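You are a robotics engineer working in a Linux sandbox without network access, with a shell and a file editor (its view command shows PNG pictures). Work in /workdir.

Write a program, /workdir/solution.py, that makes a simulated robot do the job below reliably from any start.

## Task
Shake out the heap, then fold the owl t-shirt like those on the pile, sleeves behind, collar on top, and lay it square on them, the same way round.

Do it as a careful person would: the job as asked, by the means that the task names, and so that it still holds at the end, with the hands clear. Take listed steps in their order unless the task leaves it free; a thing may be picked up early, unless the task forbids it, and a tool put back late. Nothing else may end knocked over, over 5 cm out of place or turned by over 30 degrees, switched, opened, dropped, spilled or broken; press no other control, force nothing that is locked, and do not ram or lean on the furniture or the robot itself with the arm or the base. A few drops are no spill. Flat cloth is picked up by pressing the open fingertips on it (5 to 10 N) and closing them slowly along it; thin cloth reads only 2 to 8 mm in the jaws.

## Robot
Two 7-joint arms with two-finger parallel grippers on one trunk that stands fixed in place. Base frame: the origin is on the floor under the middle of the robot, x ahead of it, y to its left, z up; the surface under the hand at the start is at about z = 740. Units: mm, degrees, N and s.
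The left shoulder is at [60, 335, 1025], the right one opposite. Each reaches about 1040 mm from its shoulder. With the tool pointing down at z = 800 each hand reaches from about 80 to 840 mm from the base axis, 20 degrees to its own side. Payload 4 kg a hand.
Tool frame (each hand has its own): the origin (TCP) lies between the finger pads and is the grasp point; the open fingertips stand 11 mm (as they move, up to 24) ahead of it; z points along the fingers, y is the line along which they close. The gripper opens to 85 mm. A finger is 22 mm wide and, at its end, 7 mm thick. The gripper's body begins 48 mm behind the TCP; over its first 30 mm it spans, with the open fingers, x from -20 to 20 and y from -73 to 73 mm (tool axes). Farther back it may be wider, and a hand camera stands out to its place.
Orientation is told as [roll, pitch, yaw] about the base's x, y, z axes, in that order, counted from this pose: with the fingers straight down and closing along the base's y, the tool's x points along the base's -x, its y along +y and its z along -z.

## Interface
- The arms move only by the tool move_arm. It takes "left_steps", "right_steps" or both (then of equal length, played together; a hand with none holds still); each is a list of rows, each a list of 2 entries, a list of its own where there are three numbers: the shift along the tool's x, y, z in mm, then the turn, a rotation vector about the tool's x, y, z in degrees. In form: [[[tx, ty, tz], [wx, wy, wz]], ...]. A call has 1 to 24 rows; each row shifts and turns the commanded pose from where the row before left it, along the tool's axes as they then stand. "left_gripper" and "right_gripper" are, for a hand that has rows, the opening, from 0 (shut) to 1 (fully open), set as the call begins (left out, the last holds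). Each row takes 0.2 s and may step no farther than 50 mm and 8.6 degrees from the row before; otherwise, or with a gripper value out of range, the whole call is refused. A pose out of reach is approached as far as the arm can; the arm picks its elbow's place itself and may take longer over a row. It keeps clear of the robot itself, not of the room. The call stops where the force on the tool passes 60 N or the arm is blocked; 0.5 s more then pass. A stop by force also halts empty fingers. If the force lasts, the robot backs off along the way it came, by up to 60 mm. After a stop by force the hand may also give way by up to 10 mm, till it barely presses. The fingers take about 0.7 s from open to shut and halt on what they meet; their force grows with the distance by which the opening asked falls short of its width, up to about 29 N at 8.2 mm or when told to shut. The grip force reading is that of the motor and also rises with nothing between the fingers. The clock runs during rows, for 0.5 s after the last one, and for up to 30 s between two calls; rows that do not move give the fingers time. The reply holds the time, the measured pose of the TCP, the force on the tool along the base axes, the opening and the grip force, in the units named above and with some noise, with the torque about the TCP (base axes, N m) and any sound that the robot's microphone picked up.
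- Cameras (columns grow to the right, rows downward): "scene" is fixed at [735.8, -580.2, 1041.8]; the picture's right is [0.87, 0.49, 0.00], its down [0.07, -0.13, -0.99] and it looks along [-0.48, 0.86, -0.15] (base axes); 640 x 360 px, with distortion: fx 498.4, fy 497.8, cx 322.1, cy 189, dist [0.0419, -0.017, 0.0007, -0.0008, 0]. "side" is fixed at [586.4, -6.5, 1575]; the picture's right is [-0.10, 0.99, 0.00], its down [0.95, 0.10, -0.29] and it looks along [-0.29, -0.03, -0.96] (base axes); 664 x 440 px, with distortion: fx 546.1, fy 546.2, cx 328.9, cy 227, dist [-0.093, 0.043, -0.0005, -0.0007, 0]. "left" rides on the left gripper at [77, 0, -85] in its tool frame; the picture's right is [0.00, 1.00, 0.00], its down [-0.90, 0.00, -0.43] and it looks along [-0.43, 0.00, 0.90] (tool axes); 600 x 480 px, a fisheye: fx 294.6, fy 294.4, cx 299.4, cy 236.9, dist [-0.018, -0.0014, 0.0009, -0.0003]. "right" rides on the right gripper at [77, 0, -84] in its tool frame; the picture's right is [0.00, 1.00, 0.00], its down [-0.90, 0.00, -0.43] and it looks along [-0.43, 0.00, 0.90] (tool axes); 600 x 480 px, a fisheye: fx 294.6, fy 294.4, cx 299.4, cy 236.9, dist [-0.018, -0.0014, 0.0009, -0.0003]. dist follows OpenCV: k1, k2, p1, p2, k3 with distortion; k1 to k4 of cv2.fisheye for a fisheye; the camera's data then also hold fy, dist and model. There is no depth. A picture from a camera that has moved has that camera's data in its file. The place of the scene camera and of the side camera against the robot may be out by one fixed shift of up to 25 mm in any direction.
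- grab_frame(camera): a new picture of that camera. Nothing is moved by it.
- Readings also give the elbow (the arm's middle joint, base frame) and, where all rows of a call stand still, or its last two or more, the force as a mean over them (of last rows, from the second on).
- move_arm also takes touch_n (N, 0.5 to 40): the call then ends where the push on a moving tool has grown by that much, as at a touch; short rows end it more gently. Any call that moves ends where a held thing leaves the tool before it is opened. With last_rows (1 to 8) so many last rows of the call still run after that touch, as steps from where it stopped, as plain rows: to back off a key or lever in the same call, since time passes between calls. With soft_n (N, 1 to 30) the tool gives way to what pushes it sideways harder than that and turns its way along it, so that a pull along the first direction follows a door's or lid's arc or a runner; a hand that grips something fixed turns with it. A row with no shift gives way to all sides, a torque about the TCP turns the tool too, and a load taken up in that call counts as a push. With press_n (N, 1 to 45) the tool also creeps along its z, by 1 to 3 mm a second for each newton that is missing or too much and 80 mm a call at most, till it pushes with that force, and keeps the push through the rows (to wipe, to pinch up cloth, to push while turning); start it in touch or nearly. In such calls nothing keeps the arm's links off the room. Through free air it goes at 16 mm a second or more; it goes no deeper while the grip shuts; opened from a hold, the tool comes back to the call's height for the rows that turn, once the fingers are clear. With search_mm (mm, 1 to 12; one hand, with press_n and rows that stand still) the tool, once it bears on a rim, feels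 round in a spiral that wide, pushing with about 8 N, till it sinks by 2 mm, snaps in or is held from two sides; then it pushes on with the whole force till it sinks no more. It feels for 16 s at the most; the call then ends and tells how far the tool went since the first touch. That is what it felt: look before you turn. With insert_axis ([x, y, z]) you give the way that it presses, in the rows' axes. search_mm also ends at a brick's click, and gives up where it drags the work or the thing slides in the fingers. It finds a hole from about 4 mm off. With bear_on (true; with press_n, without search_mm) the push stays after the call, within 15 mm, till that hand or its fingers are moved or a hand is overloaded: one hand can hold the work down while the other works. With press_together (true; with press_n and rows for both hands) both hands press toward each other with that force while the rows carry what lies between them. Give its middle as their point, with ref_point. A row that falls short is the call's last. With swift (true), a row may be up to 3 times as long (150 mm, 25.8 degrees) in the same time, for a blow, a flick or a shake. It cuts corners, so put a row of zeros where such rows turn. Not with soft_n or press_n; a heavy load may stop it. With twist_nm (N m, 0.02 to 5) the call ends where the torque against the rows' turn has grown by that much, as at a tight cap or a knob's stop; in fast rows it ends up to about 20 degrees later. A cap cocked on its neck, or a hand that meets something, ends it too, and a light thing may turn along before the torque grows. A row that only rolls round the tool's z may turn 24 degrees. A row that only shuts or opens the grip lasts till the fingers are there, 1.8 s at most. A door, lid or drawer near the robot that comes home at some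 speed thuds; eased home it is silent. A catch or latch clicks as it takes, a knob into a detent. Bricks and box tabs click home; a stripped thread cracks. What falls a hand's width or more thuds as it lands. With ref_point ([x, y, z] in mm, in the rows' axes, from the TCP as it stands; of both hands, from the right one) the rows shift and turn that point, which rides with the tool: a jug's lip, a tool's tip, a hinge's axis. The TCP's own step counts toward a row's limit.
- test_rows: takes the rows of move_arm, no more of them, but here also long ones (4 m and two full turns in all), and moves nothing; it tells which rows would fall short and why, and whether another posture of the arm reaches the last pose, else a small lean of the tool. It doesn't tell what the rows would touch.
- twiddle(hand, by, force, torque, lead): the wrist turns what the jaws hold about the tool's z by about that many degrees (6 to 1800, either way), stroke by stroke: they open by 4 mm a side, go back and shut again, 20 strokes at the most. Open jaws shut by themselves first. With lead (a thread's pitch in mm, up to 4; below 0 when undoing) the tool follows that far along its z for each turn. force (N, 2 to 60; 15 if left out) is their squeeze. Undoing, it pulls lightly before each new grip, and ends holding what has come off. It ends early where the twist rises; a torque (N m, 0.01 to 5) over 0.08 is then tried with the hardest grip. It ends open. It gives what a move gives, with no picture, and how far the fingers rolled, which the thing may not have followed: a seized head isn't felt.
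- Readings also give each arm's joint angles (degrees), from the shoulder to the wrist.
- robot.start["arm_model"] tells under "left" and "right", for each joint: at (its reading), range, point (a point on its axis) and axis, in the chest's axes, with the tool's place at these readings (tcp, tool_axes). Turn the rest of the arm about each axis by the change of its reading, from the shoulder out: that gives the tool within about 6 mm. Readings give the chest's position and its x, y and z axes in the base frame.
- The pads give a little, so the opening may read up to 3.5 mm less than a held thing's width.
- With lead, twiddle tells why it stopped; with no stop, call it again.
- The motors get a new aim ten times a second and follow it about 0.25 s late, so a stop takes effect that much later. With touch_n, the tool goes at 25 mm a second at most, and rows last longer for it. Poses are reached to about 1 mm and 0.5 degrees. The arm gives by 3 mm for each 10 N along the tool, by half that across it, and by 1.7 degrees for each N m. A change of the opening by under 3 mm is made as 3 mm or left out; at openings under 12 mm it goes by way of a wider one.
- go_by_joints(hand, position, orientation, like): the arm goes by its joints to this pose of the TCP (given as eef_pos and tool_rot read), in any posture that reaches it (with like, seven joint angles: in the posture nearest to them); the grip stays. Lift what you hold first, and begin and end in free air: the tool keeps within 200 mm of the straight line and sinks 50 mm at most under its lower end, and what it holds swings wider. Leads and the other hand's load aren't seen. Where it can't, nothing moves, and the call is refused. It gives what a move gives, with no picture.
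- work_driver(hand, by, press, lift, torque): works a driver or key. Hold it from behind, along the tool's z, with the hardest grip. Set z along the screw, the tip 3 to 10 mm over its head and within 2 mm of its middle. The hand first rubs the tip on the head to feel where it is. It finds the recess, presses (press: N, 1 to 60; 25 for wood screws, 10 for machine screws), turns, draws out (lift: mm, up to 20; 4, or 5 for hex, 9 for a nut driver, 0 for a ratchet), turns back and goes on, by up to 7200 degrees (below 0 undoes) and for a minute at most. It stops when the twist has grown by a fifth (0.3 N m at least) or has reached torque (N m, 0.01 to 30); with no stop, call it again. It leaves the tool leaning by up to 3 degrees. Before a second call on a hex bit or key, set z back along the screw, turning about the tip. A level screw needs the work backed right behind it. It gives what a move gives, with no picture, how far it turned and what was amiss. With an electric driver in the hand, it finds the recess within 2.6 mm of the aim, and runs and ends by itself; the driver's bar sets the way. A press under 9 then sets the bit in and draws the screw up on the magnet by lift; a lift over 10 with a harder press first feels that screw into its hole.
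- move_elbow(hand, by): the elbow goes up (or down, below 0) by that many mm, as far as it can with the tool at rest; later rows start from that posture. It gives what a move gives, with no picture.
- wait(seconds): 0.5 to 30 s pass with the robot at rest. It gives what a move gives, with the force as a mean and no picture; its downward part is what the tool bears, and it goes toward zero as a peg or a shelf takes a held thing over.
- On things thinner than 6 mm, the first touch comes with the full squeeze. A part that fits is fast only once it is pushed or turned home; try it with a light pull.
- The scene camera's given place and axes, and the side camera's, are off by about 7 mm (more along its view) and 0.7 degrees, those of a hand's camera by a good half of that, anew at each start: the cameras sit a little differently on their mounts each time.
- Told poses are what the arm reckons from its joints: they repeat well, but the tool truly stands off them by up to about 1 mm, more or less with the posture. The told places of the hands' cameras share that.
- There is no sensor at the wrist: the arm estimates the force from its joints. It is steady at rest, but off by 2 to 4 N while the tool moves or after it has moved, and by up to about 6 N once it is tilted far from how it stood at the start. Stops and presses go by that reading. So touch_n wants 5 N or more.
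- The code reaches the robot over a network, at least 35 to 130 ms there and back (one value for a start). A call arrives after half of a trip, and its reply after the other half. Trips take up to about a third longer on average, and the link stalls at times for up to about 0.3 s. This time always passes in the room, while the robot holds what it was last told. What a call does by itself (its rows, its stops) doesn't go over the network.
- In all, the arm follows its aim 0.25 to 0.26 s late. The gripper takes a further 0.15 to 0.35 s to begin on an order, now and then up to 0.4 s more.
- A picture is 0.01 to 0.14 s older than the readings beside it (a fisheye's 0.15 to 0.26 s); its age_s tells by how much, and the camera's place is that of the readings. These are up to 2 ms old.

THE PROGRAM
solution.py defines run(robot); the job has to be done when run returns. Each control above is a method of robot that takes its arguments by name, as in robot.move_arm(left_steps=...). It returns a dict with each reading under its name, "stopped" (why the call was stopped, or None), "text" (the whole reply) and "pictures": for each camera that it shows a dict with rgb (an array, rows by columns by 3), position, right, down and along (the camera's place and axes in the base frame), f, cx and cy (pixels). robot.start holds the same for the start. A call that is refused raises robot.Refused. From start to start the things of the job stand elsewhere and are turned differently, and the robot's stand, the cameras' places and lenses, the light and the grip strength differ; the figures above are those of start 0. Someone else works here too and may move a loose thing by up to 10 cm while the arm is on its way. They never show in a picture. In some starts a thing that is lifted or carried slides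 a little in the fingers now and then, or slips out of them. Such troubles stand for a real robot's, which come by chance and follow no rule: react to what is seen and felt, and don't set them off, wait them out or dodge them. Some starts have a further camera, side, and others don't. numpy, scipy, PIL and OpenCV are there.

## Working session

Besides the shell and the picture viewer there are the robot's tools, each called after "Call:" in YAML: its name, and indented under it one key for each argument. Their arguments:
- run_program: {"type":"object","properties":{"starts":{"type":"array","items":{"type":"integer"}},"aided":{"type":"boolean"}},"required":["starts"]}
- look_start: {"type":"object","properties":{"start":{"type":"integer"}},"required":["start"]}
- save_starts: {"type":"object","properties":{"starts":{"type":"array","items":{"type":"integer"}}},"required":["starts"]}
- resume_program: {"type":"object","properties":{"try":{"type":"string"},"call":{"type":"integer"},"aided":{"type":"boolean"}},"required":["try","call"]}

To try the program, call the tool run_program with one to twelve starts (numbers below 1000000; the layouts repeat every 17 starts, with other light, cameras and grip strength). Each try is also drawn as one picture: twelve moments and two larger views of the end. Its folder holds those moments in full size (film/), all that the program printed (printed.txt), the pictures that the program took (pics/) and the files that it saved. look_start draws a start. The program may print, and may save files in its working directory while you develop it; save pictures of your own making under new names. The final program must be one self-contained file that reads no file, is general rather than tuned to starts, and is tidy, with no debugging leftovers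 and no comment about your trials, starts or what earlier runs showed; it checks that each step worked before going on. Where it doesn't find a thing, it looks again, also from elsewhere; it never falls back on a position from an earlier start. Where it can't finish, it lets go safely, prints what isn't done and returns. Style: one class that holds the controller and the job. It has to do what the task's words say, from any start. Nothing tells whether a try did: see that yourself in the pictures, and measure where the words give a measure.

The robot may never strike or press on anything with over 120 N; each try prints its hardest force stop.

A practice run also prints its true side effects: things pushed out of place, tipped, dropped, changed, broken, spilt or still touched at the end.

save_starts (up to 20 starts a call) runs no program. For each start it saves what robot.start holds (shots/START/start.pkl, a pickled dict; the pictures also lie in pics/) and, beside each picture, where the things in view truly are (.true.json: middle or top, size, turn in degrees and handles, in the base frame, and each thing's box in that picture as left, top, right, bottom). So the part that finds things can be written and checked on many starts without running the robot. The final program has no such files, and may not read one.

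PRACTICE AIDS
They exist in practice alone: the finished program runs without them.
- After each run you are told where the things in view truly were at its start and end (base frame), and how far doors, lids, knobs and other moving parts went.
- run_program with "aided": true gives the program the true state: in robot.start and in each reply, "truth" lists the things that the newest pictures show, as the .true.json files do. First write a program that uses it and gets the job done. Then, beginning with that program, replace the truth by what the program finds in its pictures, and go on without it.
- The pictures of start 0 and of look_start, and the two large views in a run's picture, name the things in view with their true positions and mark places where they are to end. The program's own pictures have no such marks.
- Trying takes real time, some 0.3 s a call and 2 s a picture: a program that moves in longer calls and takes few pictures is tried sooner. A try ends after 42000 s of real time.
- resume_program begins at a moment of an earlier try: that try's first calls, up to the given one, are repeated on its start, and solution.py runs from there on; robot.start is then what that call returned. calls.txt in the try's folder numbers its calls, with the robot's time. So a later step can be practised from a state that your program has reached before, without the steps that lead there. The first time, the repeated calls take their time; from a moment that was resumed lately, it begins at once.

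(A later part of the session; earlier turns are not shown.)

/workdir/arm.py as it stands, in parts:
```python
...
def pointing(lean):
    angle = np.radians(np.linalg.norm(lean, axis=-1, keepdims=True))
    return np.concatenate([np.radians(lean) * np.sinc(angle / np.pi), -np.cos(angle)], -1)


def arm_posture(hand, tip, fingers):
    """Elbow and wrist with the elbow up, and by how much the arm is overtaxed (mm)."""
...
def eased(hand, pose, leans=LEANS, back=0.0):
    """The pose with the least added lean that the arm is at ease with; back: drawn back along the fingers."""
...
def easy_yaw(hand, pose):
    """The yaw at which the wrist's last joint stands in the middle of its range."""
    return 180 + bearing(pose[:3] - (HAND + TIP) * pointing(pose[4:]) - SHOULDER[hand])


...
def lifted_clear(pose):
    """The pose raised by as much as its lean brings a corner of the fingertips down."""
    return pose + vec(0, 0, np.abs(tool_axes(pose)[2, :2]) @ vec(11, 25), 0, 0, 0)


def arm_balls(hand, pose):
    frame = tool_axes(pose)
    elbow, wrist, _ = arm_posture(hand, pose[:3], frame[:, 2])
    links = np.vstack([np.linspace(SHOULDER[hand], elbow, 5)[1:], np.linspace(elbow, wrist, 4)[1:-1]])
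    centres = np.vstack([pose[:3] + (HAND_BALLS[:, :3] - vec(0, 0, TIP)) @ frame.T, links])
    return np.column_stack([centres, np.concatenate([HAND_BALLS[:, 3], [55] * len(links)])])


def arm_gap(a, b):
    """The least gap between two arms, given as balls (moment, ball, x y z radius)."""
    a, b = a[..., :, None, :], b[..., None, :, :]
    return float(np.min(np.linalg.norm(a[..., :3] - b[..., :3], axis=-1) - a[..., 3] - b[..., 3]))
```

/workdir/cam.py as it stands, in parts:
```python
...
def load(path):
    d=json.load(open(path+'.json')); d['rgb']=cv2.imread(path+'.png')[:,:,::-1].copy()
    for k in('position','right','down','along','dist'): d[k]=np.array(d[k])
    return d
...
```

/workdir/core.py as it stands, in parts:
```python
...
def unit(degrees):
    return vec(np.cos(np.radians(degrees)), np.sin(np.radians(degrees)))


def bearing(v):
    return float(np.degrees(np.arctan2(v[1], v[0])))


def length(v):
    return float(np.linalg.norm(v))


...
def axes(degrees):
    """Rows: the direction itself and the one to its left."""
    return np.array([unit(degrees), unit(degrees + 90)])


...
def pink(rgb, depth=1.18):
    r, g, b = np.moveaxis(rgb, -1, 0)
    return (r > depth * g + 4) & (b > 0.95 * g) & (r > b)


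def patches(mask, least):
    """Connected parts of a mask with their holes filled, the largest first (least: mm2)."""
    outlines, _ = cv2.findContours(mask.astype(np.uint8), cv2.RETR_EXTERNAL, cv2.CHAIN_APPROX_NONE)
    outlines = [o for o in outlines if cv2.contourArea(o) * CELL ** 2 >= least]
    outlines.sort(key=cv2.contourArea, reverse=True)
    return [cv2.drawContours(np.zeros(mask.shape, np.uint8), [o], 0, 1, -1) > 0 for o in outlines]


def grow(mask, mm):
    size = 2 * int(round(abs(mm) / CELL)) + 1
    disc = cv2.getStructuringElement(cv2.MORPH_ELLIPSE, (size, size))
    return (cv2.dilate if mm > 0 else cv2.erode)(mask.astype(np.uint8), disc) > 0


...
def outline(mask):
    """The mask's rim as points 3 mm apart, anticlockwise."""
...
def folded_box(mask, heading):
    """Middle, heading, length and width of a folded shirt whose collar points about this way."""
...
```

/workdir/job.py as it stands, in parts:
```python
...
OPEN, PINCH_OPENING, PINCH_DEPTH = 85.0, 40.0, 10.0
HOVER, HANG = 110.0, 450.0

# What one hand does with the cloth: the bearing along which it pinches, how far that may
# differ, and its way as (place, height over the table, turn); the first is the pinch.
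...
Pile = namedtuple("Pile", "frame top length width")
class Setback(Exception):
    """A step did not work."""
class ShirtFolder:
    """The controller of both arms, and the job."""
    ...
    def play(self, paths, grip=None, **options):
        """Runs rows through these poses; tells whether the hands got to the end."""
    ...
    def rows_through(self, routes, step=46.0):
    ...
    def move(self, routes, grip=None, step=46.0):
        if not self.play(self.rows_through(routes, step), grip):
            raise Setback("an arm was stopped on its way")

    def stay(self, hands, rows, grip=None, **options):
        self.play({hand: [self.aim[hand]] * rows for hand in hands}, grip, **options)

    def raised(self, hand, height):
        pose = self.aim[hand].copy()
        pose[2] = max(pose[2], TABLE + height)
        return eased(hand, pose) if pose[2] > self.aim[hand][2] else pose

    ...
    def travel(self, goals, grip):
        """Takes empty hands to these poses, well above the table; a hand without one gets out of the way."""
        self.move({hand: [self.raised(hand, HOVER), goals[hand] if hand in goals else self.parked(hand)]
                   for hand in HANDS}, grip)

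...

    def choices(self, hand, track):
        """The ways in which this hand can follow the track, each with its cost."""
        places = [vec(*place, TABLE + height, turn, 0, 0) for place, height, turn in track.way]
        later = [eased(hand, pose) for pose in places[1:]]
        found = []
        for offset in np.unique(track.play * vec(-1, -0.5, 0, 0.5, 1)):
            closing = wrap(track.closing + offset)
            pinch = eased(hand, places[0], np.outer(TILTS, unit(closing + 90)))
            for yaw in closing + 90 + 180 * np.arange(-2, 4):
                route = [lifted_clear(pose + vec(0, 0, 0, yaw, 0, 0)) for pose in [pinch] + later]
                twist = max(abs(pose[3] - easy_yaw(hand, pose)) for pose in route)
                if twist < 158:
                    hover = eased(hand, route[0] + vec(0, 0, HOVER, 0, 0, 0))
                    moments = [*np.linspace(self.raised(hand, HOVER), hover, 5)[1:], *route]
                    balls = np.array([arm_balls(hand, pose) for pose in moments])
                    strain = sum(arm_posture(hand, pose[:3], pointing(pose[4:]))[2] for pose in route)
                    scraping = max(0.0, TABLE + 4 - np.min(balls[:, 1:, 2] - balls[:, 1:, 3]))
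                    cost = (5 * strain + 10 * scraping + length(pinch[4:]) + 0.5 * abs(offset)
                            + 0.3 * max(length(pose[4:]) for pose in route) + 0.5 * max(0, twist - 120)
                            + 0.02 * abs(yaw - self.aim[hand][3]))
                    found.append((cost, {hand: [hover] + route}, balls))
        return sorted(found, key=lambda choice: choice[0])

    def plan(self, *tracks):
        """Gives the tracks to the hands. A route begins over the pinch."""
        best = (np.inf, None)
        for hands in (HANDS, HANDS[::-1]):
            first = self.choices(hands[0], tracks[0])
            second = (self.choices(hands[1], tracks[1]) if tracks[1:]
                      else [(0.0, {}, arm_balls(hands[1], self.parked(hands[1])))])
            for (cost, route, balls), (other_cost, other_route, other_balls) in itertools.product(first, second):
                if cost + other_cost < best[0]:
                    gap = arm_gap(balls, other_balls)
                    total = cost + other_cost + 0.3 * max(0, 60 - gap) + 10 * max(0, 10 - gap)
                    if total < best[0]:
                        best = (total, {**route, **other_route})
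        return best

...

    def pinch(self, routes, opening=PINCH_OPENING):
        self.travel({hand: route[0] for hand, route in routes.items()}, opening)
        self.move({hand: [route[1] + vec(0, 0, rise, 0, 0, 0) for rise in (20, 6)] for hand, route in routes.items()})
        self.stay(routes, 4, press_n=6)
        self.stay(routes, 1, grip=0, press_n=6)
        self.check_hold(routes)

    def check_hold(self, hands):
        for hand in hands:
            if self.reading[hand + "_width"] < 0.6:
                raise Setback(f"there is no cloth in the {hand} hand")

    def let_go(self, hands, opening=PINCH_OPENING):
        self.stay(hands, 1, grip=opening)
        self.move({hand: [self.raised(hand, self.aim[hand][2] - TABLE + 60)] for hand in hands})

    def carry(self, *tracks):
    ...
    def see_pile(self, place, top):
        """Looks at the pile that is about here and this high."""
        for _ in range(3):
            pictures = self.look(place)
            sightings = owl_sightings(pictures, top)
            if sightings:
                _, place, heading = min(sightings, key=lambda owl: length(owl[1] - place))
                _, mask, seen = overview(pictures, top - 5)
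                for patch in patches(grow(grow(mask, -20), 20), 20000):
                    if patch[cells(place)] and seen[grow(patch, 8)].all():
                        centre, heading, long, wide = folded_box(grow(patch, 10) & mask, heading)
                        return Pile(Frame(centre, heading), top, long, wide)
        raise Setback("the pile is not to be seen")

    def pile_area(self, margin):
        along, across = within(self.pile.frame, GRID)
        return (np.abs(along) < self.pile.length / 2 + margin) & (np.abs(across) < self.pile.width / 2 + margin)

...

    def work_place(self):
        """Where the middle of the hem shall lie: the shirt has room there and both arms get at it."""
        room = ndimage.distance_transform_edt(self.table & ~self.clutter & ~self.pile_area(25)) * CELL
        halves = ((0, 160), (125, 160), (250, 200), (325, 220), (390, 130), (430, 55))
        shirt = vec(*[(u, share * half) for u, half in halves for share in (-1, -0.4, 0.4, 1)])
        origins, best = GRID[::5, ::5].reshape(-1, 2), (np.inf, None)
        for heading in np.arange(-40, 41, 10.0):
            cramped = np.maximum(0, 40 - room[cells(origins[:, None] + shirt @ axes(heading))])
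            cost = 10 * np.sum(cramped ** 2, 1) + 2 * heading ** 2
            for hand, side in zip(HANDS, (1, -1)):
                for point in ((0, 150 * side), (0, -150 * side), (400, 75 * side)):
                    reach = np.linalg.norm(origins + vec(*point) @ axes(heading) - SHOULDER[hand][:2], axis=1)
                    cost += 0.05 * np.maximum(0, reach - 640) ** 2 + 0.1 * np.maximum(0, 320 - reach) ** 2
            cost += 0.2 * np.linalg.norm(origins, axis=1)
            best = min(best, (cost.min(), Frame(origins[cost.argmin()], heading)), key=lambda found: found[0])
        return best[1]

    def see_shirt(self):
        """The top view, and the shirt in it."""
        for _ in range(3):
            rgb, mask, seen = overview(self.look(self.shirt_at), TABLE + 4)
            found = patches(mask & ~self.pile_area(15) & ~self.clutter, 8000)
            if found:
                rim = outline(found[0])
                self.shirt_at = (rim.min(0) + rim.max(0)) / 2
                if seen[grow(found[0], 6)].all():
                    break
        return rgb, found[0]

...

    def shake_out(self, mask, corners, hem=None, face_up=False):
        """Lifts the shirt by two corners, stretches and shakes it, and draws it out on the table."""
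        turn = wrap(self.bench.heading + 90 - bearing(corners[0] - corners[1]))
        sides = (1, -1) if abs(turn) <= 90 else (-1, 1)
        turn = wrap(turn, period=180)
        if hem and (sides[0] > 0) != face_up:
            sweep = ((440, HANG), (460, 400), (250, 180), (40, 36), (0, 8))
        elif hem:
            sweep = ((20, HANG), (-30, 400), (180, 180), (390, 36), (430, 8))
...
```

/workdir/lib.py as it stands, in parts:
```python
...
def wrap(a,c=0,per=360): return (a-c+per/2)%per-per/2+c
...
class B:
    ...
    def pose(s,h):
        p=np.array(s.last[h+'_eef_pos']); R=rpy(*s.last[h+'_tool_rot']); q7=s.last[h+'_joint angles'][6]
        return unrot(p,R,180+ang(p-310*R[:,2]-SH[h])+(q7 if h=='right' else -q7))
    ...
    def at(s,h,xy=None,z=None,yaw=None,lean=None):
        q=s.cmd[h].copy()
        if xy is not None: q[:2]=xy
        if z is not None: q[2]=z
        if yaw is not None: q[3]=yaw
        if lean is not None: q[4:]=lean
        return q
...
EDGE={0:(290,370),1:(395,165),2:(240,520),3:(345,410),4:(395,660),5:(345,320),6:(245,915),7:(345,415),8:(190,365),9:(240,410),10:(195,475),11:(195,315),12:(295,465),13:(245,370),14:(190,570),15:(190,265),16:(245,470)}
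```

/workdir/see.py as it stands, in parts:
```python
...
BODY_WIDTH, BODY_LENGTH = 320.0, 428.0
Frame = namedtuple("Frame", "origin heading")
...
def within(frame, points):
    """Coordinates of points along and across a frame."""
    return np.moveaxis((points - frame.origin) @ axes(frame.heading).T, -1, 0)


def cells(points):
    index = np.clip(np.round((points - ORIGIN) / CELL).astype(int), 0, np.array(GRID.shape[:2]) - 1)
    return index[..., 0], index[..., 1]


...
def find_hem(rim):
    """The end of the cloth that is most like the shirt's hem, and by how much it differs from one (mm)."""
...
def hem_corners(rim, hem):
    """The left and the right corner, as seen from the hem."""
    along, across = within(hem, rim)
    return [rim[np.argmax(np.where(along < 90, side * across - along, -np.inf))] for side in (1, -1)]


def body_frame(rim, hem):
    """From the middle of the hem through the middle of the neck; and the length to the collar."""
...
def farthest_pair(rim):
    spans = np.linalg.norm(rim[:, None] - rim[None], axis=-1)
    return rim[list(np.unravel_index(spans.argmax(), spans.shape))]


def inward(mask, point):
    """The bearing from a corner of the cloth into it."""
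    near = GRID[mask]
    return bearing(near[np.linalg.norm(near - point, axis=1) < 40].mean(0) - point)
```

View /workdir/view/a.png

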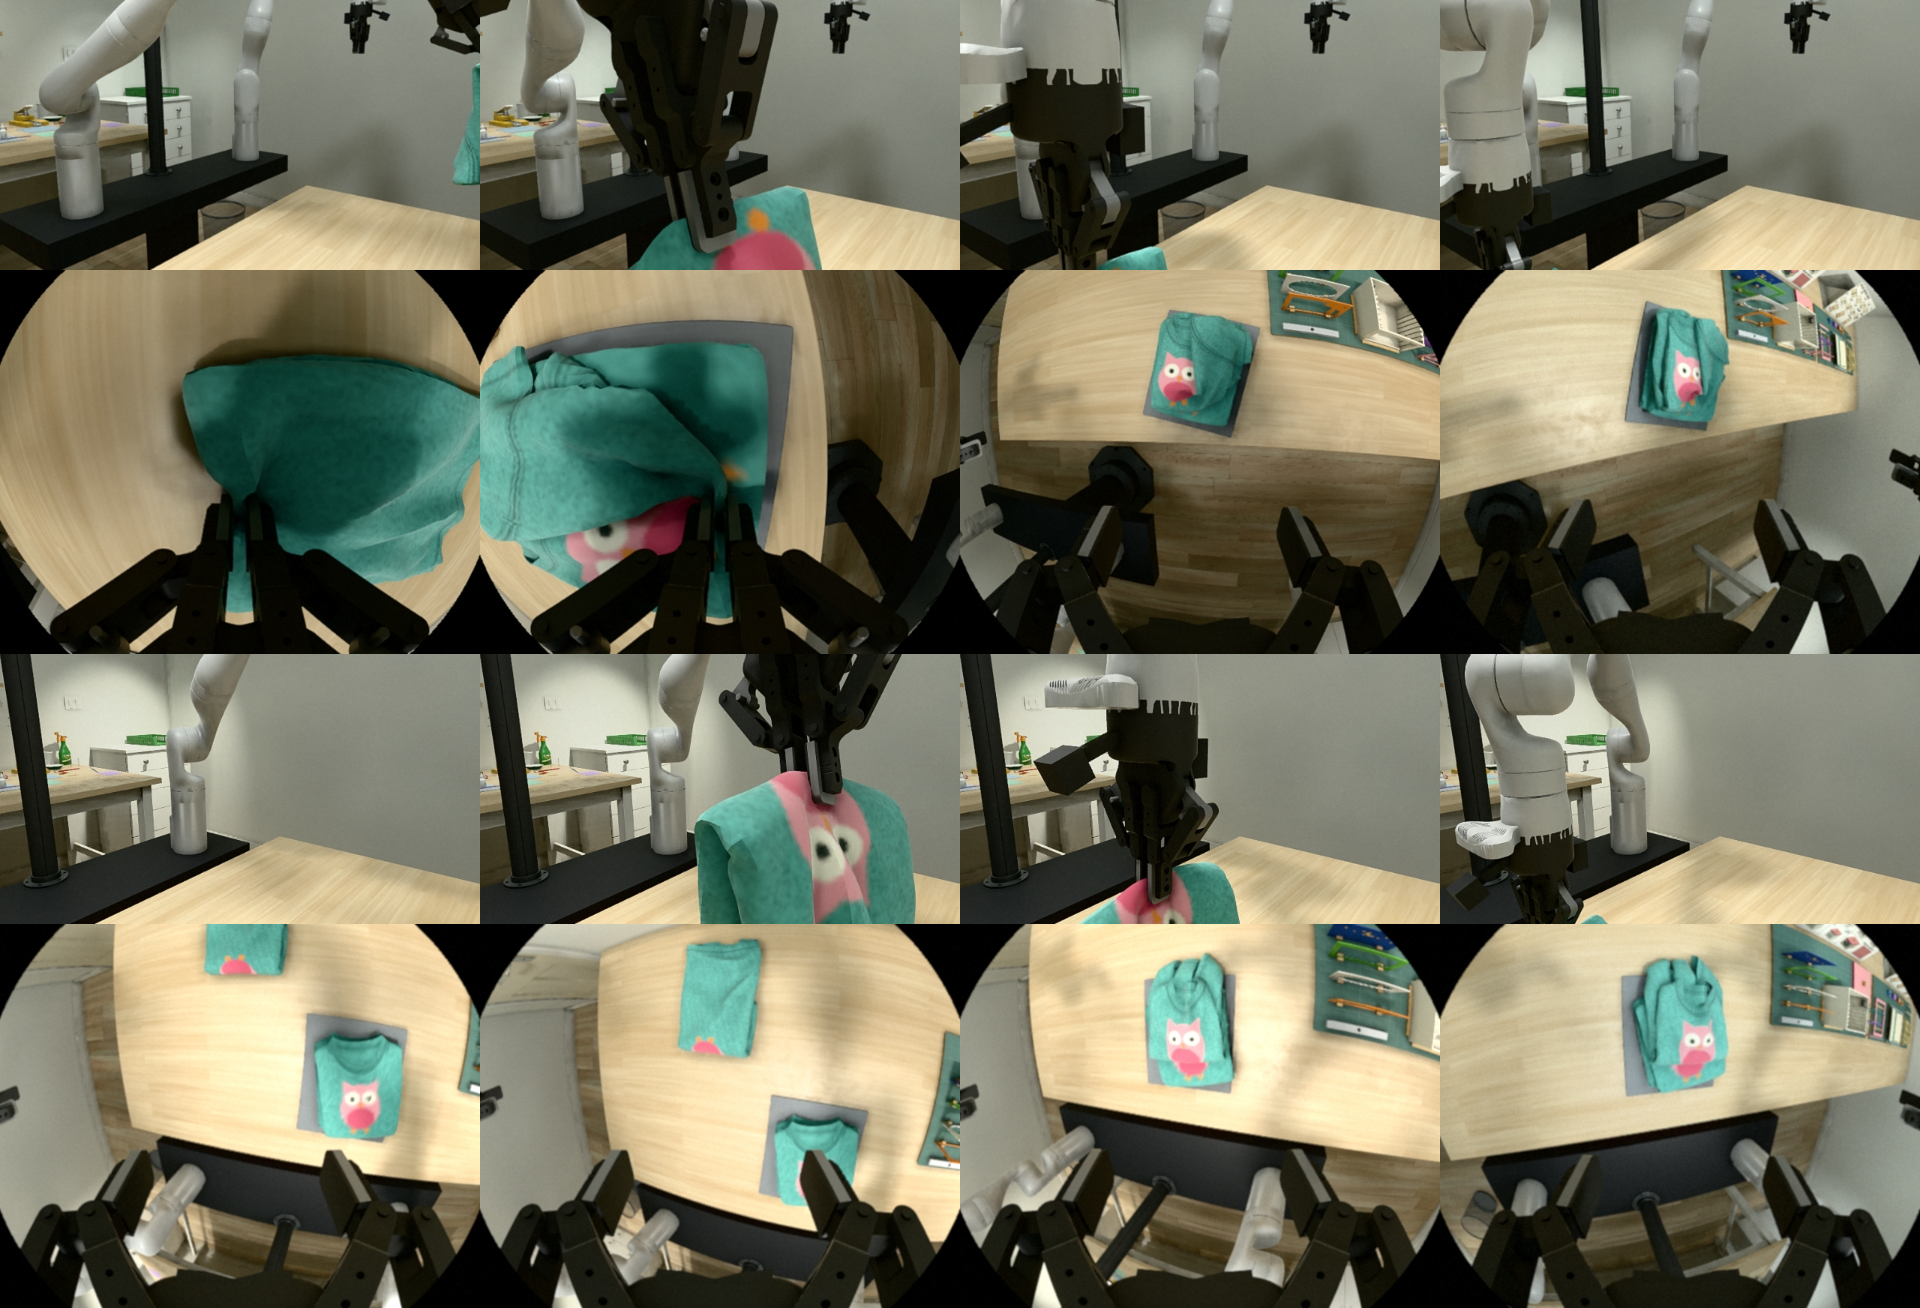

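View /workdir/view/b.png

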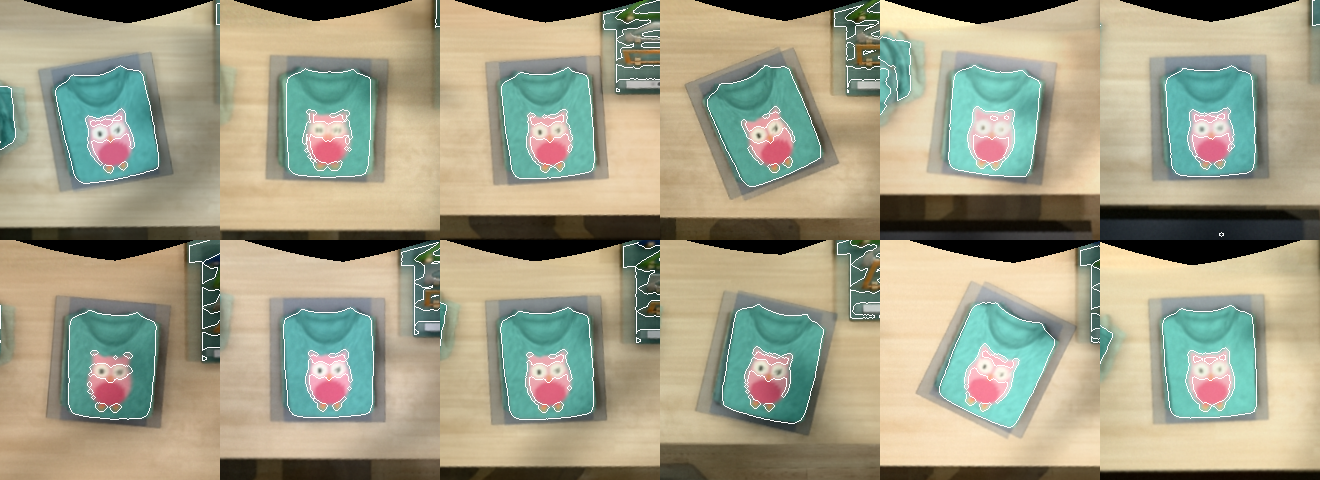

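```bash
cd /workdir && grep -E 'plan cost|strip|packet|carry>pinch>stay|carry>move|^pile' runs/006_start14/printed.txt | cut -c1-210 | head -24; python - <<'E'
s=open('job.py').read()
def cut(a,b,new):
    global s
    i=s.index(a); j=s.index(b,i) if b else len(s); s=s[:i]+new+s[j:]
cut('# What one hand does','Pile = ','''# What one hand does with the cloth: the bearings along which it may pinch, the best first; its way
# as (place, height over the table, turn), beginning with the pinch; whether it keeps its lean.
Track = namedtuple("Track", "closings way steady")
''')
cut('        later = [eased(hand, pose) for pose in places[1:]]','                twist = max(','''        found = []
        for closing in track.closings:
            leans = [np.outer(TILTS, unit(closing + 90 + pose[3])) for pose in places]
            strains = [arm_posture(hand, pose[:3], pointing(lean))[2] for pose, lean in zip(places, leans)]
            tilt = np.argmin(10 * strains[0] + track.steady * np.max(strains, 0) + 0.5 * np.abs(TILTS))
            poses = [vec(*places[0][:4], *leans[0][tilt])]
            poses += [eased(hand, vec(*pose[:4], *lean[tilt] * track.steady)) for pose, lean in zip(places[1:], leans[1:])]
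            for yaw in wrap(closing) + 90 + 180 * np.arange(-2, 4):
                route = [lifted_clear(pose + vec(0, 0, 0, yaw, 0, 0)) for pose in poses]
''')
s=s.replace("length(pinch[4:]) + 0.5 * abs(offset)","length(route[0][4:])\n                            + 0.5 * abs(closing - track.closings[0])")
cut('    def pinch(self','    def check_hold','''    def pinch(self, routes, opening=PINCH_OPENING):
        """Presses the open fingertips on the cloth and shuts them."""
        self.travel({hand: route[0] for hand, route in routes.items()}, opening)
        self.move({hand: [route[1] + vec(0, 0, 25, 0, 0, 0)] for hand, route in routes.items()})
        unloaded = {hand: self.reading[hand + "_wrist_force"][2] for hand in routes}
        steps = dict.fromkeys(routes, 23.0)
        for _ in range(8):
            self.move({hand: [self.aim[hand] - vec(0, 0, step, 0, 0, 0)] for hand, step in steps.items()}, step=12)
            missing = {hand: 6.5 - self.reading[hand + "_wrist_force"][2] + unloaded[hand] for hand in routes}
            steps = {hand: np.clip(0.4 * force, -6, 3) for hand, force in missing.items()}
            if max(map(abs, missing.values())) < 2.5:
                break
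        self.stay(routes, 1, grip=0)
        self.check_hold(routes)

''')
s=s.replace("for patch in patches(grow(grow(mask, -20), 20), 20000):","for whole in patches(mask, 20000):\n                    patch = grow(grow(whole, -20), 20)").replace("folded_box(grow(patch, 10) & mask, heading)","folded_box(grow(patch, 10) & whole, heading)")
cut('    def work_place','    def see_shirt','''    def work_place(self):
        """Where the shirt shall lie, from collar to hem: it has room there and both arms get at it."""
        room = ndimage.distance_transform_edt(self.table & ~self.clutter & ~self.pile_area(25)) * CELL
        halves = ((215, 160), (90, 160), (-35, 200), (-110, 220), (-175, 130), (-215, 55))
        shirt = vec(*[(u, share * half) for u, half in halves for share in (-1, -0.4, 0.4, 1)])
        origins, best = GRID[::5, ::5].reshape(-1, 2), (np.inf, None)
        for heading in np.arange(-30, 31, 10.0):
            cramped = np.maximum(0, 40 - room[cells(origins[:, None] + shirt @ axes(heading))])
            cost = 10 * np.sum(cramped ** 2, 1) + 2 * heading ** 2 + 0.2 * np.linalg.norm(origins, axis=1)
            for hand, side in zip(HANDS, (1, -1)):
                for point in ((-110, 200 * side), (-110, -200 * side), (-200, 80 * side), (200, 80 * side)):
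                    reach = np.linalg.norm(origins + vec(*point) @ axes(heading) - SHOULDER[hand][:2], axis=1)
                    cost += 0.05 * np.maximum(0, reach - 640) ** 2 + 0.1 * np.maximum(0, 320 - reach) ** 2
            best = min(best, (cost.min(), Frame(origins[cost.argmin()], heading)), key=lambda found: found[0])
        return best[1]

''')
cut('    def shake_out',None,'''    def shake_plan(self, mask, corners, lay, side, sweep):
        """Up by two corners, the first to this side of the frame lay, and along that frame down again."""
        turn = wrap(lay.heading + 90 * side - bearing(corners[0] - corners[1]))
        half = np.clip(length(corners[0] - corners[1]) / 2 - PINCH_DEPTH, 90, 200)
        last_half = half if sweep is HEM_SWEEP else 240
        aloft = Frame(at(self.bench, -100), wrap(lay.heading, self.bench.heading, 180) if sweep is HEM_SWEEP and abs(wrap(lay.heading - self.bench.heading)) < 45 else lay.heading)
        tracks = []
        for corner, sign in zip(corners, (side, -side)):
            closing = inward(mask, corner)
            place = corner + PINCH_DEPTH * unit(closing)
            way = [(place, 2, 0), (place, 90, 0), (at(lay, sweep[0][0], sign * half), sweep[0][1], turn)]
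            way += [(at(lay, u, sign * last_half), z, turn) for u, z in sweep]
            tracks.append(Track(closing + vec(0, -20, 20, -40, 40), way, False))
        return (*self.plan(*tracks), last_half)

    def shake_out(self, routes, planned_half):
        """Lifts the shirt by two corners, stretches and shakes it, and draws it out on the table."""
        self.pinch(routes)
        self.move({hand: route[2:4] for hand, route in routes.items()})
        self.check_hold(routes)
        apart = vec(*unit(bearing(self.aim["left"] - self.aim["right"])), 0, 0, 0, 0)
        outward = {"left": apart, "right": -apart}
        wide = {hand: [eased(hand, route[4] + 30 * outward[hand])] for hand, route in routes.items()}
        self.play(self.rows_through(wide, 10), touch_n=5)
        wider = length((self.aim["left"] - self.aim["right"])[:2]) / 2 - planned_half - 4
        routes = {hand: [eased(hand, pose + wider * outward[hand]) for pose in route[4:]] for hand, route in routes.items()}
        self.move({hand: route[:1] for hand, route in routes.items()})
        self.play({hand: [self.aim[hand] - vec(0, 0, dip, 0, 0, 0) for dip in (90, 0, 90, 0, 0)] for hand in HANDS}, swift=True)
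        self.check_hold(routes)
        self.move({hand: route[1:] for hand, route in routes.items()})
        self.let_go(routes, 50)
        self.shirt_at = self.bench.origin

    def sideways_plan(self, mask, corners, sweep):
        """Leaves the shirt crosswise with its hem between the arms, so that it can then be turned either way."""
        hem_leads = 1 if sweep is HEM_SWEEP else -1
        lay = Frame(at(self.bench, 10), self.bench.heading - 90 * hem_leads * np.sign(self.bench.origin[1] + 1))
        return min((self.shake_plan(mask, corners, lay, side, sweep) for side in (1, -1)), key=lambda plan: plan[0])

    def spread(self):
        for _ in range(5):
            rgb, mask = self.see_shirt()
            rim = outline(mask)
            misfit, hem = find_hem(rim)
            if misfit > 45:
                plan = self.sideways_plan(mask, farthest_pair(rim), ANY_SWEEP)
            else:
                face_up = np.sum(mask & pink(rgb, 1.7)) * CELL ** 2 > 800
                body, long, neck = body_frame(rim, hem)
                print("   hem", round(misfit), hem, face_up, body, long, neck)
                if not face_up and long > BODY_LENGTH - 35 and neck > 60 and abs(wrap(body.heading - self.bench.heading, 180) - 180) < 30:
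                    return mask, hem, body, long
                plan = self.shake_plan(mask, hem_corners(rim, hem), self.bench, 1 if face_up else -1, HEM_SWEEP)
                if plan[0] > 500:
                    plan = self.sideways_plan(mask, hem_corners(rim, hem), HEM_SWEEP)
            self.shake_out(*plan[1:])
        raise Setback("the shirt does not lie flat")

    def over(self, body, start, end, closings, rise, landing):
        """The track that turns a flap over, from one point to another of the body's frame."""
        start, end = vec(*start), vec(*end)
        way = [(at(body, *(start + share * (end - start))), height, 0) for share, height in
               ((0, 2), (0.12, 0.55 * rise), (0.45, rise), (0.8, 0.55 * rise + landing / 2), (1, landing))]
        return Track(body.heading + vec(*closings), way, True)

    def side_track(self, mask, body, u, side, crease, landing):
        along, across = within(body, outline(mask))
        edge = np.max(side * across[np.abs(along - u) < 6]) - PINCH_DEPTH
        return self.over(body, (u, side * edge), (u, side * (2 * crease - edge)), (90, 70, 110, 50, 130),
                         0.85 * (edge - crease), landing)

    def end_corners(self, mask, box, end):
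        """Pinch places at one end of a folded shape (end: 1 ahead, -1 behind), in its frame, and their closings."""
        along, across = within(box, outline(mask))
        found = []
        for side in (1, -1):
            v = np.max((side * across)[np.abs(end * along - np.max(end * along) + 55) < 15]) - 16
            u = np.max((end * along)[np.abs(side * across - v) < 5]) - 12
            found.append((vec(end * u, side * v), side * end * vec(0, 22, 45, 68, 90)))
        return found

    def carry_tracks(self, mask, packet, long, end, face_up):
        """packet: at its middle, towards the collar."""
        turn = wrap(self.pile.frame.heading - packet.heading + (0 if face_up else 180))
        top, tracks = self.pile.top - TABLE, []
        for (u, v), closings in self.end_corners(mask, packet, end):
            place, hang = at(packet, u, v), abs(u) + long / 2
            way = [(place, 8, 0), (at(packet, u - end * 0.15 * hang, v), 0.5 * hang, 0), (at(packet, u - end * 0.6 * hang, v), hang + 10, 0),
                   (at(packet, u - end * 0.6 * hang, v), top + hang + 45, 0)]
            there = v if face_up else -v
            way += [(at(self.pile.frame, u - end * back, there), top + z, turn) for back, z in
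                    ((hang + self.DRAG, hang + 45), (hang + self.DRAG, hang - 20), (0.55 * hang + self.DRAG / 2, 0.6 * hang), (30, 45), (0, 16))]
            tracks.append(Track(packet.heading + closings, way, True))
        return tracks
    DRAG = 10
''')
s=s.replace("HOVER, HANG = 110.0, 450.0",'''HOVER = 110.0
# The hands' way while the shirt is laid out, as (mm past the middle of its place, height).
HEM_SWEEP = ((-200, 450), (-250, 400), (-40, 180), (170, 36), (205, 8))
ANY_SWEEP = ((-120, 430), (-170, 340), (-40, 170), (150, 26))''')
s=s.replace("        aloft = Frame(at(self.bench, -100), wrap(lay.heading, self.bench.heading, 180) if sweep is HEM_SWEEP and abs(wrap(lay.heading - self.bench.heading)) < 45 else lay.heading)\n","")
open('job.py','w').write(s)
E
cat > t7.py <<'E'
from job import *
import pickle,json
from lib import EDGE
def rect(f,l,w):
    u,v=within(f,GRID); return (np.abs(u)<l/2)&(np.abs(v)<w/2)
for i in range(17):
    class R: start=pickle.load(open(f'shots/{i}/start.pkl','rb'))
    s=ShirtFolder(R)
    th=sum([json.load(open(f'shots/{i}/pics/000_{c}.true.json'))['things'] for c in ('side','right','left')],[]); t=max([t for t in th if t['name']=='folded t-shirt'],key=lambda t:t['centre'][2])
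    hp=[t for t in th if t['name'].startswith('owl')][0]; cf=np.array(hp['own_corners'])[2:,:2]
    s.pile=Pile(Frame(vec(*t['centre'][:2]),t['yaw']+90),788,225,188); x0,y1=EDGE[i]
    s.table=(GRID[...,0]>x0)&(GRID[...,1]<y1); s.clutter=GRID[...,1]<t['centre'][1]-250
    s.bench=b=s.work_place(); o=f'{i} bench {b.origin.astype(int)} {b.heading:.0f}'
    for h,sd in zip(HANDS,(1,-1)): s.aim[h]=eased(h,vec(*at(b,-40),TABLE,180,0,-20*sd),back=440)
    ln=lambda r,k:[round(length(r[h][k][4:])) for h in HANDS if h in r]
    c,r,_=s.sideways_plan(rect(Frame(cf.mean(0),bearing(cf[0]-cf[1])),250,40),cf,ANY_SWEEP); o+=f' | first {c:.0f} {"L" if r["left"][-1][0]>r["right"][-1][0] else "R"}far'
    f=Frame(at(b,10),b.heading+90*np.sign(b.origin[1]+1)); m=rect(Frame(at(f,-30),f.heading),300,310); cs=[at(f,-180,155),at(f,-180,-155)]
    o+=' | hem '+' '.join(f'{s.shake_plan(m,cs,b,sd,HEM_SWEEP)[0]:.0f}' for sd in (1,-1))
    body=Frame(at(b,215),b.heading+180); m=rect(b,428,320)|rect(Frame(at(b,-110),b.heading),100,420)
    for sd in (1,-1):
        tr=[s.side_track(m,body,u,sd,96,10) for u in (16,325)]; o+=f' | {s.plan(*tr)[0]:.0f} ({s.plan(tr[0])[0]:.0f},{s.plan(tr[1])[0]:.0f})'
    box=Frame(b.origin,b.heading+180); m=rect(box,428,190)
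    for e in (-1,1):
        c,r=s.plan(*[s.over(box,p,(-e*175,p[1]),cl,160,24) for p,cl in s.end_corners(m,box,e)]); o+=f' | {"HS"[e>0]} {c:.0f} {ln(r,1)}'
    for pk,up in ((Frame(at(box,105),box.heading),False),(Frame(at(box,-105),box.heading+180),True)):
      for e in (1,-1):
        c,r=s.plan(*s.carry_tracks(rect(pk,220,190),pk,220,e,up)); o+=f' | {"HS"[up]}{"fc"[e>0]} {c:.0f} {ln(r,1)}'
    print(o)
E
python t7.py
```

```text
pile Pile(frame=Frame(origin=array([ 457.85580252, -118.69619187]), heading=np.float64(-1.5634613992398514)), top=np.float64(796.9534373813741), length=np.float64(155.94056468138422), width=np.float64(88.348290
   plan cost 4 cpu 0.1 {'right': [486, 88, 742, 196, 0, 0], 'left': [428, 300, 742, 170, 0, 0]}
   plan cost 107 cpu 0.1 {'left': [484, 315, 742, 187, 0, 0], 'right': [489, 20, 742, 177, 0, 0]}
   plan cost 5 cpu 0.1 {'left': [352, 24, 742, 179, 0, 0], 'right': [661, -50, 742, 179, 0, 0]}
run>carry>pinch>stay t=83.9 real=401 | l [359, 23, 744, 180, 0, 0] F[-1.6, -1.4, 6.3] w40.3 g0.8 | r [660, -52, 743, 178, 0, 0] F[0.1, 1.8, 0.0] w40.0 g0.3
run>carry>pinch>stay t=85.7 real=419 | l [359, 22, 746, 179, 0, 0] F[-0.5, -3.1, 4.7] w2.0 g30.4 | r [661, -52, 743, 178, 0, 0] F[-0.7, 0.4, 5.8] w2.5 g29.7
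run>carry>move t=88.5 real=441 | l [353, 123, 749, 179, 0, 0] F[-0.7, -2.6, 1.2] w2.0 g29.8 | r [666, 180, 757, 178, 9, 12] F[0.3, -0.4, -1.0] w2.5 g30.0
   plan cost 83 cpu 0.1 {'left': [355, 314, 742, 179, 0, 0], 'right': [671, 358, 750, 209, 39, 21]}
run>carry>pinch>stay t=102.1 real=485 | l [355, 316, 741, 179, 0, 0] F[-0.7, -1.1, 4.7] w40.3 g0.1 | r [675, 362, 748, 209, 39, 21] F[0.1, 0.5, 5.0] w40.3 g0.9
run>carry>pinch>stay t=104.5 real=511 | l [355, 316, 743, 179, 0, 0] F[-1.1, -2.2, 7.2] w3.1 g29.6 | r [679, 362, 749, 208, 39, 21] F[0.2, -0.1, 7.5] w3.9 g29.9
run>carry>move t=107.1 real=536 | l [352, 216, 747, 178, 0, 0] F[-2.2, 0.2, 3.5] w3.6 g29.2 | r [664, 156, 755, 209, 9, 9] F[2.2, 3.3, 2.8] w3.9 g29.7
strip 75.33119354975668 -86.92983403483247 -17.525580746434752 426.0203800784897
   plan cost 45 cpu 0.1 {'left': [349, 243, 742, 265, 0, 0], 'right': [337, 104, 742, 95, 0, 0]}
run>carry>pinch>stay t=120.0 real=579 | l [347, 244, 742, 265, 0, 0] F[-1.1, -1.6, 4.0] w40.9 g0.1 | r [337, 103, 742, 95, 0, 0] F[1.1, -0.8, 5.3] w40.0 g0.3
run>carry>pinch>stay t=121.5 real=593 | l [349, 244, 744, 265, 0, 0] F[0.5, -0.5, 7.9] w3.1 g29.8 | r [337, 104, 744, 95, 0, 0] F[1.5, -0.1, 5.2] w3.1 g30.2
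run>carry>move t=127.2 real=638 | l [879, 201, 768, 265, 20, -3] F[0.7, -0.6, 1.0] w3.1 g30.1 | r [868, 61, 776, 96, 30, 18] F[0.7, 1.5, -1.4] w3.1 g29.8
packet [785.25801384 144.84910121] -2.413429013809539 274.68303722396644 171.63815871302424
   plan cost 108 cpu 0.0 {'left': [660, 150, 748, 268, 0, 0]}
   plan cost 110 cpu 0.0 {'right': [660, 150, 751, 88, 1, 18]}
0 bench [550  40] 0 | first 248 Rfar | hem 196 81 | 57 (13,0) | 64 (5,0) | H 42 [8, 10] | S 23 [0, 0] | Hc 40 [16, 0] | Hf 53 [34, 0] | Sc 53 [16, 22] | Sf 77 [34, 20]
1 bench [650 -90] 0 | first 167 Lfar | hem 373 510 | 98 (26,0) | 77 (44,0) | H 114 [30, 22] | S 48 [0, 20] | Hc 464 [60, 0] | Hf 618 [60, 0] | Sc 534 [60, 22] | Sf 630 [60, 4]
2 bench [500 150] -10 | first 117 Rfar | hem 15 16 | 23 (0,0) | 65 (0,0) | H 25 [0, 6] | S 35 [6, 0] | Hc 37 [6, 0] | Hf 66 [38, 0] | Sc 52 [14, 6] | Sf 49 [0, 12]
3 bench [600 150] 0 | first 172 Rfar | hem 95 189 | 71 (26,0) | 94 (10,0) | H 88 [14, 34] | S 41 [10, 8] | Hc 45 [0, 0] | Hf 99 [46, 10] | Sc 119 [30, 34] | Sf 155 [0, 32]
4 bench [650 330] -10 | first 850 Rfar | hem 153 823 | 91 (18,0) | 519 (26,0) | H 144 [20, 46] | S 97 [14, 8] | Hc 54 [0, 30] | Hf 101 [30, 28] | Sc 144 [20, 46] | Sf 96 [2, 60]
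5 bench [600   0] 0 | first 246 Lfar | hem 415 366 | 73 (21,0) | 73 (21,0) | H 88 [20, 20] | S 35 [0, 0] | Hc 59 [40, 0] | Hf 95 [52, 12] | Sc 109 [40, 16] | Sf 88 [52, 0]
6 bench [500 450] -10 | first 785 Rfar | hem 134 412 | 86 (0,0) | 1230 (0,0) | H 66 [0, 40] | S 63 [0, 46] | Hc 45 [0, 30] | Hf 42 [0, 28] | Sc 69 [0, 40] | Sf 70 [0, 50]
7 bench [600  20] 0 | first 201 Rfar | hem 271 340 | 71 (23,0) | 75 (18,0) | H 87 [20, 22] | S 35 [0, 0] | Hc 40 [22, 0] | Hf 58 [32, 4] | Sc 90 [22, 24] | Sf 88 [14, 8]
8 bench [470  30] 0 | first 85 Rfar | hem 11 36 | 28 (0,0) | 38 (0,0) | H 25 [0, 0] | S 28 [0, 0] | Hc 37 [6, 0] | Hf 43 [20, 0] | Sc 26 [6, 0] | Sf 38 [20, 0]
9 bench [500 120] 0 | first 159 Rfar | hem 13 11 | 22 (8,0) | 63 (0,0) | H 29 [0, 12] | S 22 [0, 4] | Hc 35 [0, 0] | Hf 64 [24, 6] | Sc 29 [0, 12] | Sf 69 [24, 26]
10 bench [470 110] -10 | first 51 Rfar | hem 10 9 | 2 (0,0) | 52 (0,0) | H 28 [0, 0] | S 42 [18, 0] | Hc 48 [8, 0] | Hf 59 [8, 24] | Sc 37 [0, 0] | Sf 45 [8, 12]
11 bench [460   0] 0 | first 68 Rfar | hem 15 41 | 30 (0,0) | 30 (0,0) | H 27 [0, 0] | S 29 [0, 0] | Hc 51 [10, 0] | Hf 74 [40, 0] | Sc 53 [30, 0] | Sf 84 [4, 0]
12 bench [550  70] 0 | first 74 Rfar | hem 127 56 | 54 (18,0) | 69 (3,0) | H 40 [2, 26] | S 22 [0, 0] | Hc 43 [18, 0] | Hf 59 [30, 0] | Sc 63 [18, 28] | Sf 84 [0, 30]
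13 bench [500  70] 0 | first 100 Rfar | hem 12 37 | 36 (8,0) | 55 (0,0) | H 21 [0, 4] | S 23 [0, 0] | Hc 57 [12, 0] | Hf 80 [48, 0] | Sc 64 [34, 4] | Sf 106 [60, 12]
14 bench [470 230] -10 | first 65 Rfar | hem 31 14 | 24 (0,0) | 80 (0,0) | H 35 [12, 10] | S 40 [22, 6] | Hc 40 [14, 0] | Hf 42 [0, 0] | Sc 38 [0, 10] | Sf 45 [0, 18]
15 bench [460   0] 0 | first 68 Rfar | hem 15 41 | 30 (0,0) | 30 (0,0) | H 27 [0, 0] | S 29 [0, 0] | Hc 62 [10, 0] | Hf 93 [60, 0] | Sc 69 [42, 0] | Sf 86 [0, 0]
16 bench [500  80] 0 | first 78 Rfar | hem 12 36 | 33 (8,0) | 58 (0,0) | H 23 [0, 6] | S 23 [0, 0] | Hc 38 [6, 0] | Hf 51 [30, 0] | Sc 32 [10, 6] | Sf 61 [30, 14]
```

```bash
cd /workdir && sed -i 's/lay = Frame(at(self.bench, 10), /lay = Frame(at(self.bench, -40), /; s/closing + vec(0, -20, 20, -40, 40), way, False/closing + vec(0, -22, 22, -45, 45, -60, 60), way, False/' job.py && python - <<'E'
s=open('/workdir/t7.py').read()
s=s[:s.index("    body=Frame(at(b,215)")].replace("at(b,10)","at(b,-40)")
s=s.replace("    f=Frame","    def why(c,r):\n        if c>130:\n            for h in HANDS: print('     ',h,np.round(r[h][1]).astype(int),np.round(r[h][5]).astype(int),[int(arm_posture(h,p[:3],pointing(p[4:]))[2]) for p in r[h]],[int(arm_gap(arm_balls('left',a),arm_balls('right',b))) for a,b in zip(r['left'],r['right'])] if h=='left' else '')\n    if i in (4,5,6): why(c,r)\n    f=Frame")
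s+="    print(o)\n    if i in (4,5,6): why(*s.shake_plan(m,cs,b,-1,HEM_SWEEP)[:2])\n"
open('/workdir/t9.py','w').write(s)
E
python t9.py
```

```text
0 bench [550  40] 0 | first 226 Rfar | hem 14 43
1 bench [650 -90] 0 | first 273 Lfar | hem 57 75
2 bench [500 150] -10 | first 66 Rfar | hem 16 9
3 bench [600 150] 0 | first 112 Rfar | hem 31 44
      left [624 378 742 213   0   0] [ 345  211 1080  260    0    0] [0, 0, 0, 0, 0, 0, 0, 0] [45, 42, 67, 31, 234, 185, 235, 278]
      right [725 223 748 191  33   6] [ 817  128 1097  238   42   18] [0, 0, 0, 5, 7, 5, 1, 107] 
4 bench [650 330] -10 | first 714 Rfar | hem 147 893
      left [726 141 742 215   0   0] [ 429  516 1140  305    0    0] [0, 0, 0, 1, 1, 0, 0, 0, 0] [-67, -8, -56, 183, 183, 165, 162, 177, 177]
      right [435 192 742 147   0   0] [ 379  231 1143  237    9   12] [0, 0, 0, 3, 3, 1, 0, 0, 0] 
5 bench [600   0] 0 | first 116 Rfar | hem 278 71
      left [474 636 742 189   0   0] [ 195  331 1080  260    0    0] [0, 0, 0, 0, 0, 0, 0, 0] [85, 93, 105, 36, 297, 287, 300, 295]
      right [501 454 750 211  38  23] [ 667  248 1097  282   27   27] [0, 0, 0, 7, 2, 3, 0, 96] 
6 bench [500 450] -10 | first 639 Rfar | hem 155 347
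      left [576 261 742 215   0   0] [ 279  636 1140  305    0    0] [0, 0, 0, 0, 0, 0, 0, 0, 0] [-15, 5, -14, 68, 68, 38, 162, 186, 193]
      right [285 312 742 147   0   0] [ 229  351 1149  237    0   24] [0, 0, 0, 3, 3, 3, 0, 0, 0] 
7 bench [600  20] 0 | first 106 Rfar | hem 242 67
8 bench [470  30] 0 | first 81 Lfar | hem 10 5
9 bench [500 120] 0 | first 163 Rfar | hem 7 5
10 bench [470 110] -10 | first 30 Rfar | hem 11 4
11 bench [460   0] 0 | first 58 Rfar | hem 13 30
12 bench [550  70] 0 | first 90 Rfar | hem 14 37
13 bench [500  70] 0 | first 74 Rfar | hem 7 5
14 bench [470 230] -10 | first 56 Rfar | hem 31 13
15 bench [460   0] 0 | first 58 Rfar | hem 13 30
16 bench [500  80] 0 | first 209 Rfar | hem 6 4
```

```bash
cd /workdir && python - <<'E'
s=open('job.py').read()
def cut(a,b,new):
    global s
    i=s.index(a); j=s.index(b,i) if b else len(s); s=s[:i]+new+s[j:]
cut('    def choices','    def plan(','''    def choices(self, hand, track):
        """The ways in which this hand can follow the track, each with its cost."""
        places = [vec(*place, TABLE + height, turn, 0, 0) for place, height, turn in track.way]
        found = []
        for closing, splay in itertools.product(track.closings, (0, 28)):
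            base = vec(0, -splay * np.sign(SHOULDER[hand][1]))
            leans = [np.outer(TILTS, unit(closing + 90 + pose[3])) for pose in places]
            strains = [arm_posture(hand, pose[:3], pointing(lean))[2] for pose, lean in zip(places, leans)]
            tilt = np.argmin(10 * strains[0] + track.steady * np.max(strains, 0)
                             + 0.5 * np.linalg.norm(leans[0] - base, axis=1))
            poses = [vec(*places[0][:4], *leans[0][tilt])]
            poses += [eased(hand, vec(*pose[:4], *(lean[tilt] if track.steady else base)))
                      for pose, lean in zip(places[1:], leans[1:])]
            for yaw in wrap(closing) + 90 + 180 * np.arange(-2, 4):
                twist = max(abs(pose[3] + yaw - easy_yaw(hand, pose)) for pose in poses)
                if twist < 158:
                    route = [lifted_clear(pose + vec(0, 0, 0, yaw, 0, 0)) for pose in poses]
                    hover = eased(hand, route[0] + vec(0, 0, HOVER, 0, 0, 0))
                    moments = [*np.linspace(self.raised(hand, HOVER), hover, 5)[1:], *route]
                    balls = np.array([arm_balls(hand, pose) for pose in moments])
                    strain = sum(max(0, arm_posture(hand, pose[:3], pointing(pose[4:]))[2] - 8) for pose in route)
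                    scraping = max(0.0, TABLE + 4 - np.min(balls[:, 1:, 2] - balls[:, 1:, 3]))
                    cost = (5 * strain + 10 * scraping + length(route[0][4:]) + 0.5 * abs(closing - track.closings[0])
                            + 0.3 * max(length(pose[4:]) for pose in route) + 0.5 * max(0, twist - 120)
                            + 0.02 * abs(yaw - self.aim[hand][3]))
                    found.append((cost, {hand: [hover] + route}, balls))
        return sorted(found, key=lambda choice: choice[0])

''')
s=s.replace("for pose, lean in zip(places, leans)]\n            tilt","for pose, lean in zip(places, leans)]\n            tilt")
cut('    def shake_plan','    def shake_out','''    def shake_plan(self, mask, corners, lay, side, sweep):
        """Up by two corners, the first to this side of the frame lay, and along that frame down again."""
        line = Frame(np.mean(corners, 0), bearing(corners[0] - corners[1]))
        turn = wrap(lay.heading + 90 * side - line.heading)
        half = np.clip(length(corners[0] - corners[1]) / 2 - PINCH_DEPTH, 120, 200)
        taut = half if sweep is HEM_SWEEP else 240
        tracks = []
        for corner, sign in zip(corners, (1, -1)):
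            closing = inward(mask, corner)
            place = corner + PINCH_DEPTH * unit(closing)
            way = [(place, 2, 0), (place, 90, 0)]
            for share, rise in ((0.25, 0.5), (0.5, 0.75), (0.75, 0.92), (1, 1)):
                centre = line.origin + share * (at(lay, sweep[0][0]) - line.origin)
                way.append((centre + sign * half * unit(line.heading + share * turn), rise * sweep[0][1], share * turn))
            way += [(at(lay, u, sign * side * taut), z, turn) for u, z in sweep]
            tracks.append(Track(closing + vec(0, -22, 22, -45, 45, -60, 60), way, False))
        return (*self.plan(*tracks), taut)

''')
s=s.replace("route[2:4] for hand","route[2:7] for hand").replace("route[4] + 30 *","route[7] + 30 *").replace("for pose in route[4:]] for hand","for pose in route[7:]] for hand")
open('job.py','w').write(s)
E
sed -i 's/r\[h\]\[5\]/r[h][-1]/' t9.py; time python t9.py
```

```text
0 bench [550  40] 0 | first 41 Rfar | hem 14 43
1 bench [650 -90] 0 | first 53 Lfar | hem 49 75
2 bench [500 150] -10 | first 25 Rfar | hem 16 9
3 bench [600 150] 0 | first 40 Rfar | hem 29 42
4 bench [650 330] -10 | first 108 Lfar | hem 53 59
5 bench [600   0] 0 | first 37 Rfar | hem 39 69
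      left [474 636 742 189   0   0] [250 646 766 260   0   0] [0, 0, 0, 0, 0, 0, 0, 0, 0, 0, 0] [85, 93, 111, 159, 150, 136, 112, 310, 349, 331, 292]
      right [501 454 750 211  38  23] [723 563 791 282  45  61] [0, 0, 0, 0, 0, 3, 3, 10, 5, 2, 92] 
6 bench [500 450] -10 | first 513 Rfar | hem 63 42
7 bench [600  20] 0 | first 36 Rfar | hem 41 67
8 bench [470  30] 0 | first 38 Rfar | hem 10 5
9 bench [500 120] 0 | first 21 Rfar | hem 7 5
10 bench [470 110] -10 | first 20 Rfar | hem 11 4
11 bench [460   0] 0 | first 41 Rfar | hem 13 15
12 bench [550  70] 0 | first 36 Rfar | hem 14 37
13 bench [500  70] 0 | first 25 Rfar | hem 7 5
14 bench [470 230] -10 | first 29 Rfar | hem 31 13
15 bench [460   0] 0 | first 36 Rfar | hem 13 15
16 bench [500  80] 0 | first 30 Rfar | hem 6 4
real	0m31.467s
user	0m31.283s
sys	0m0.384s
```

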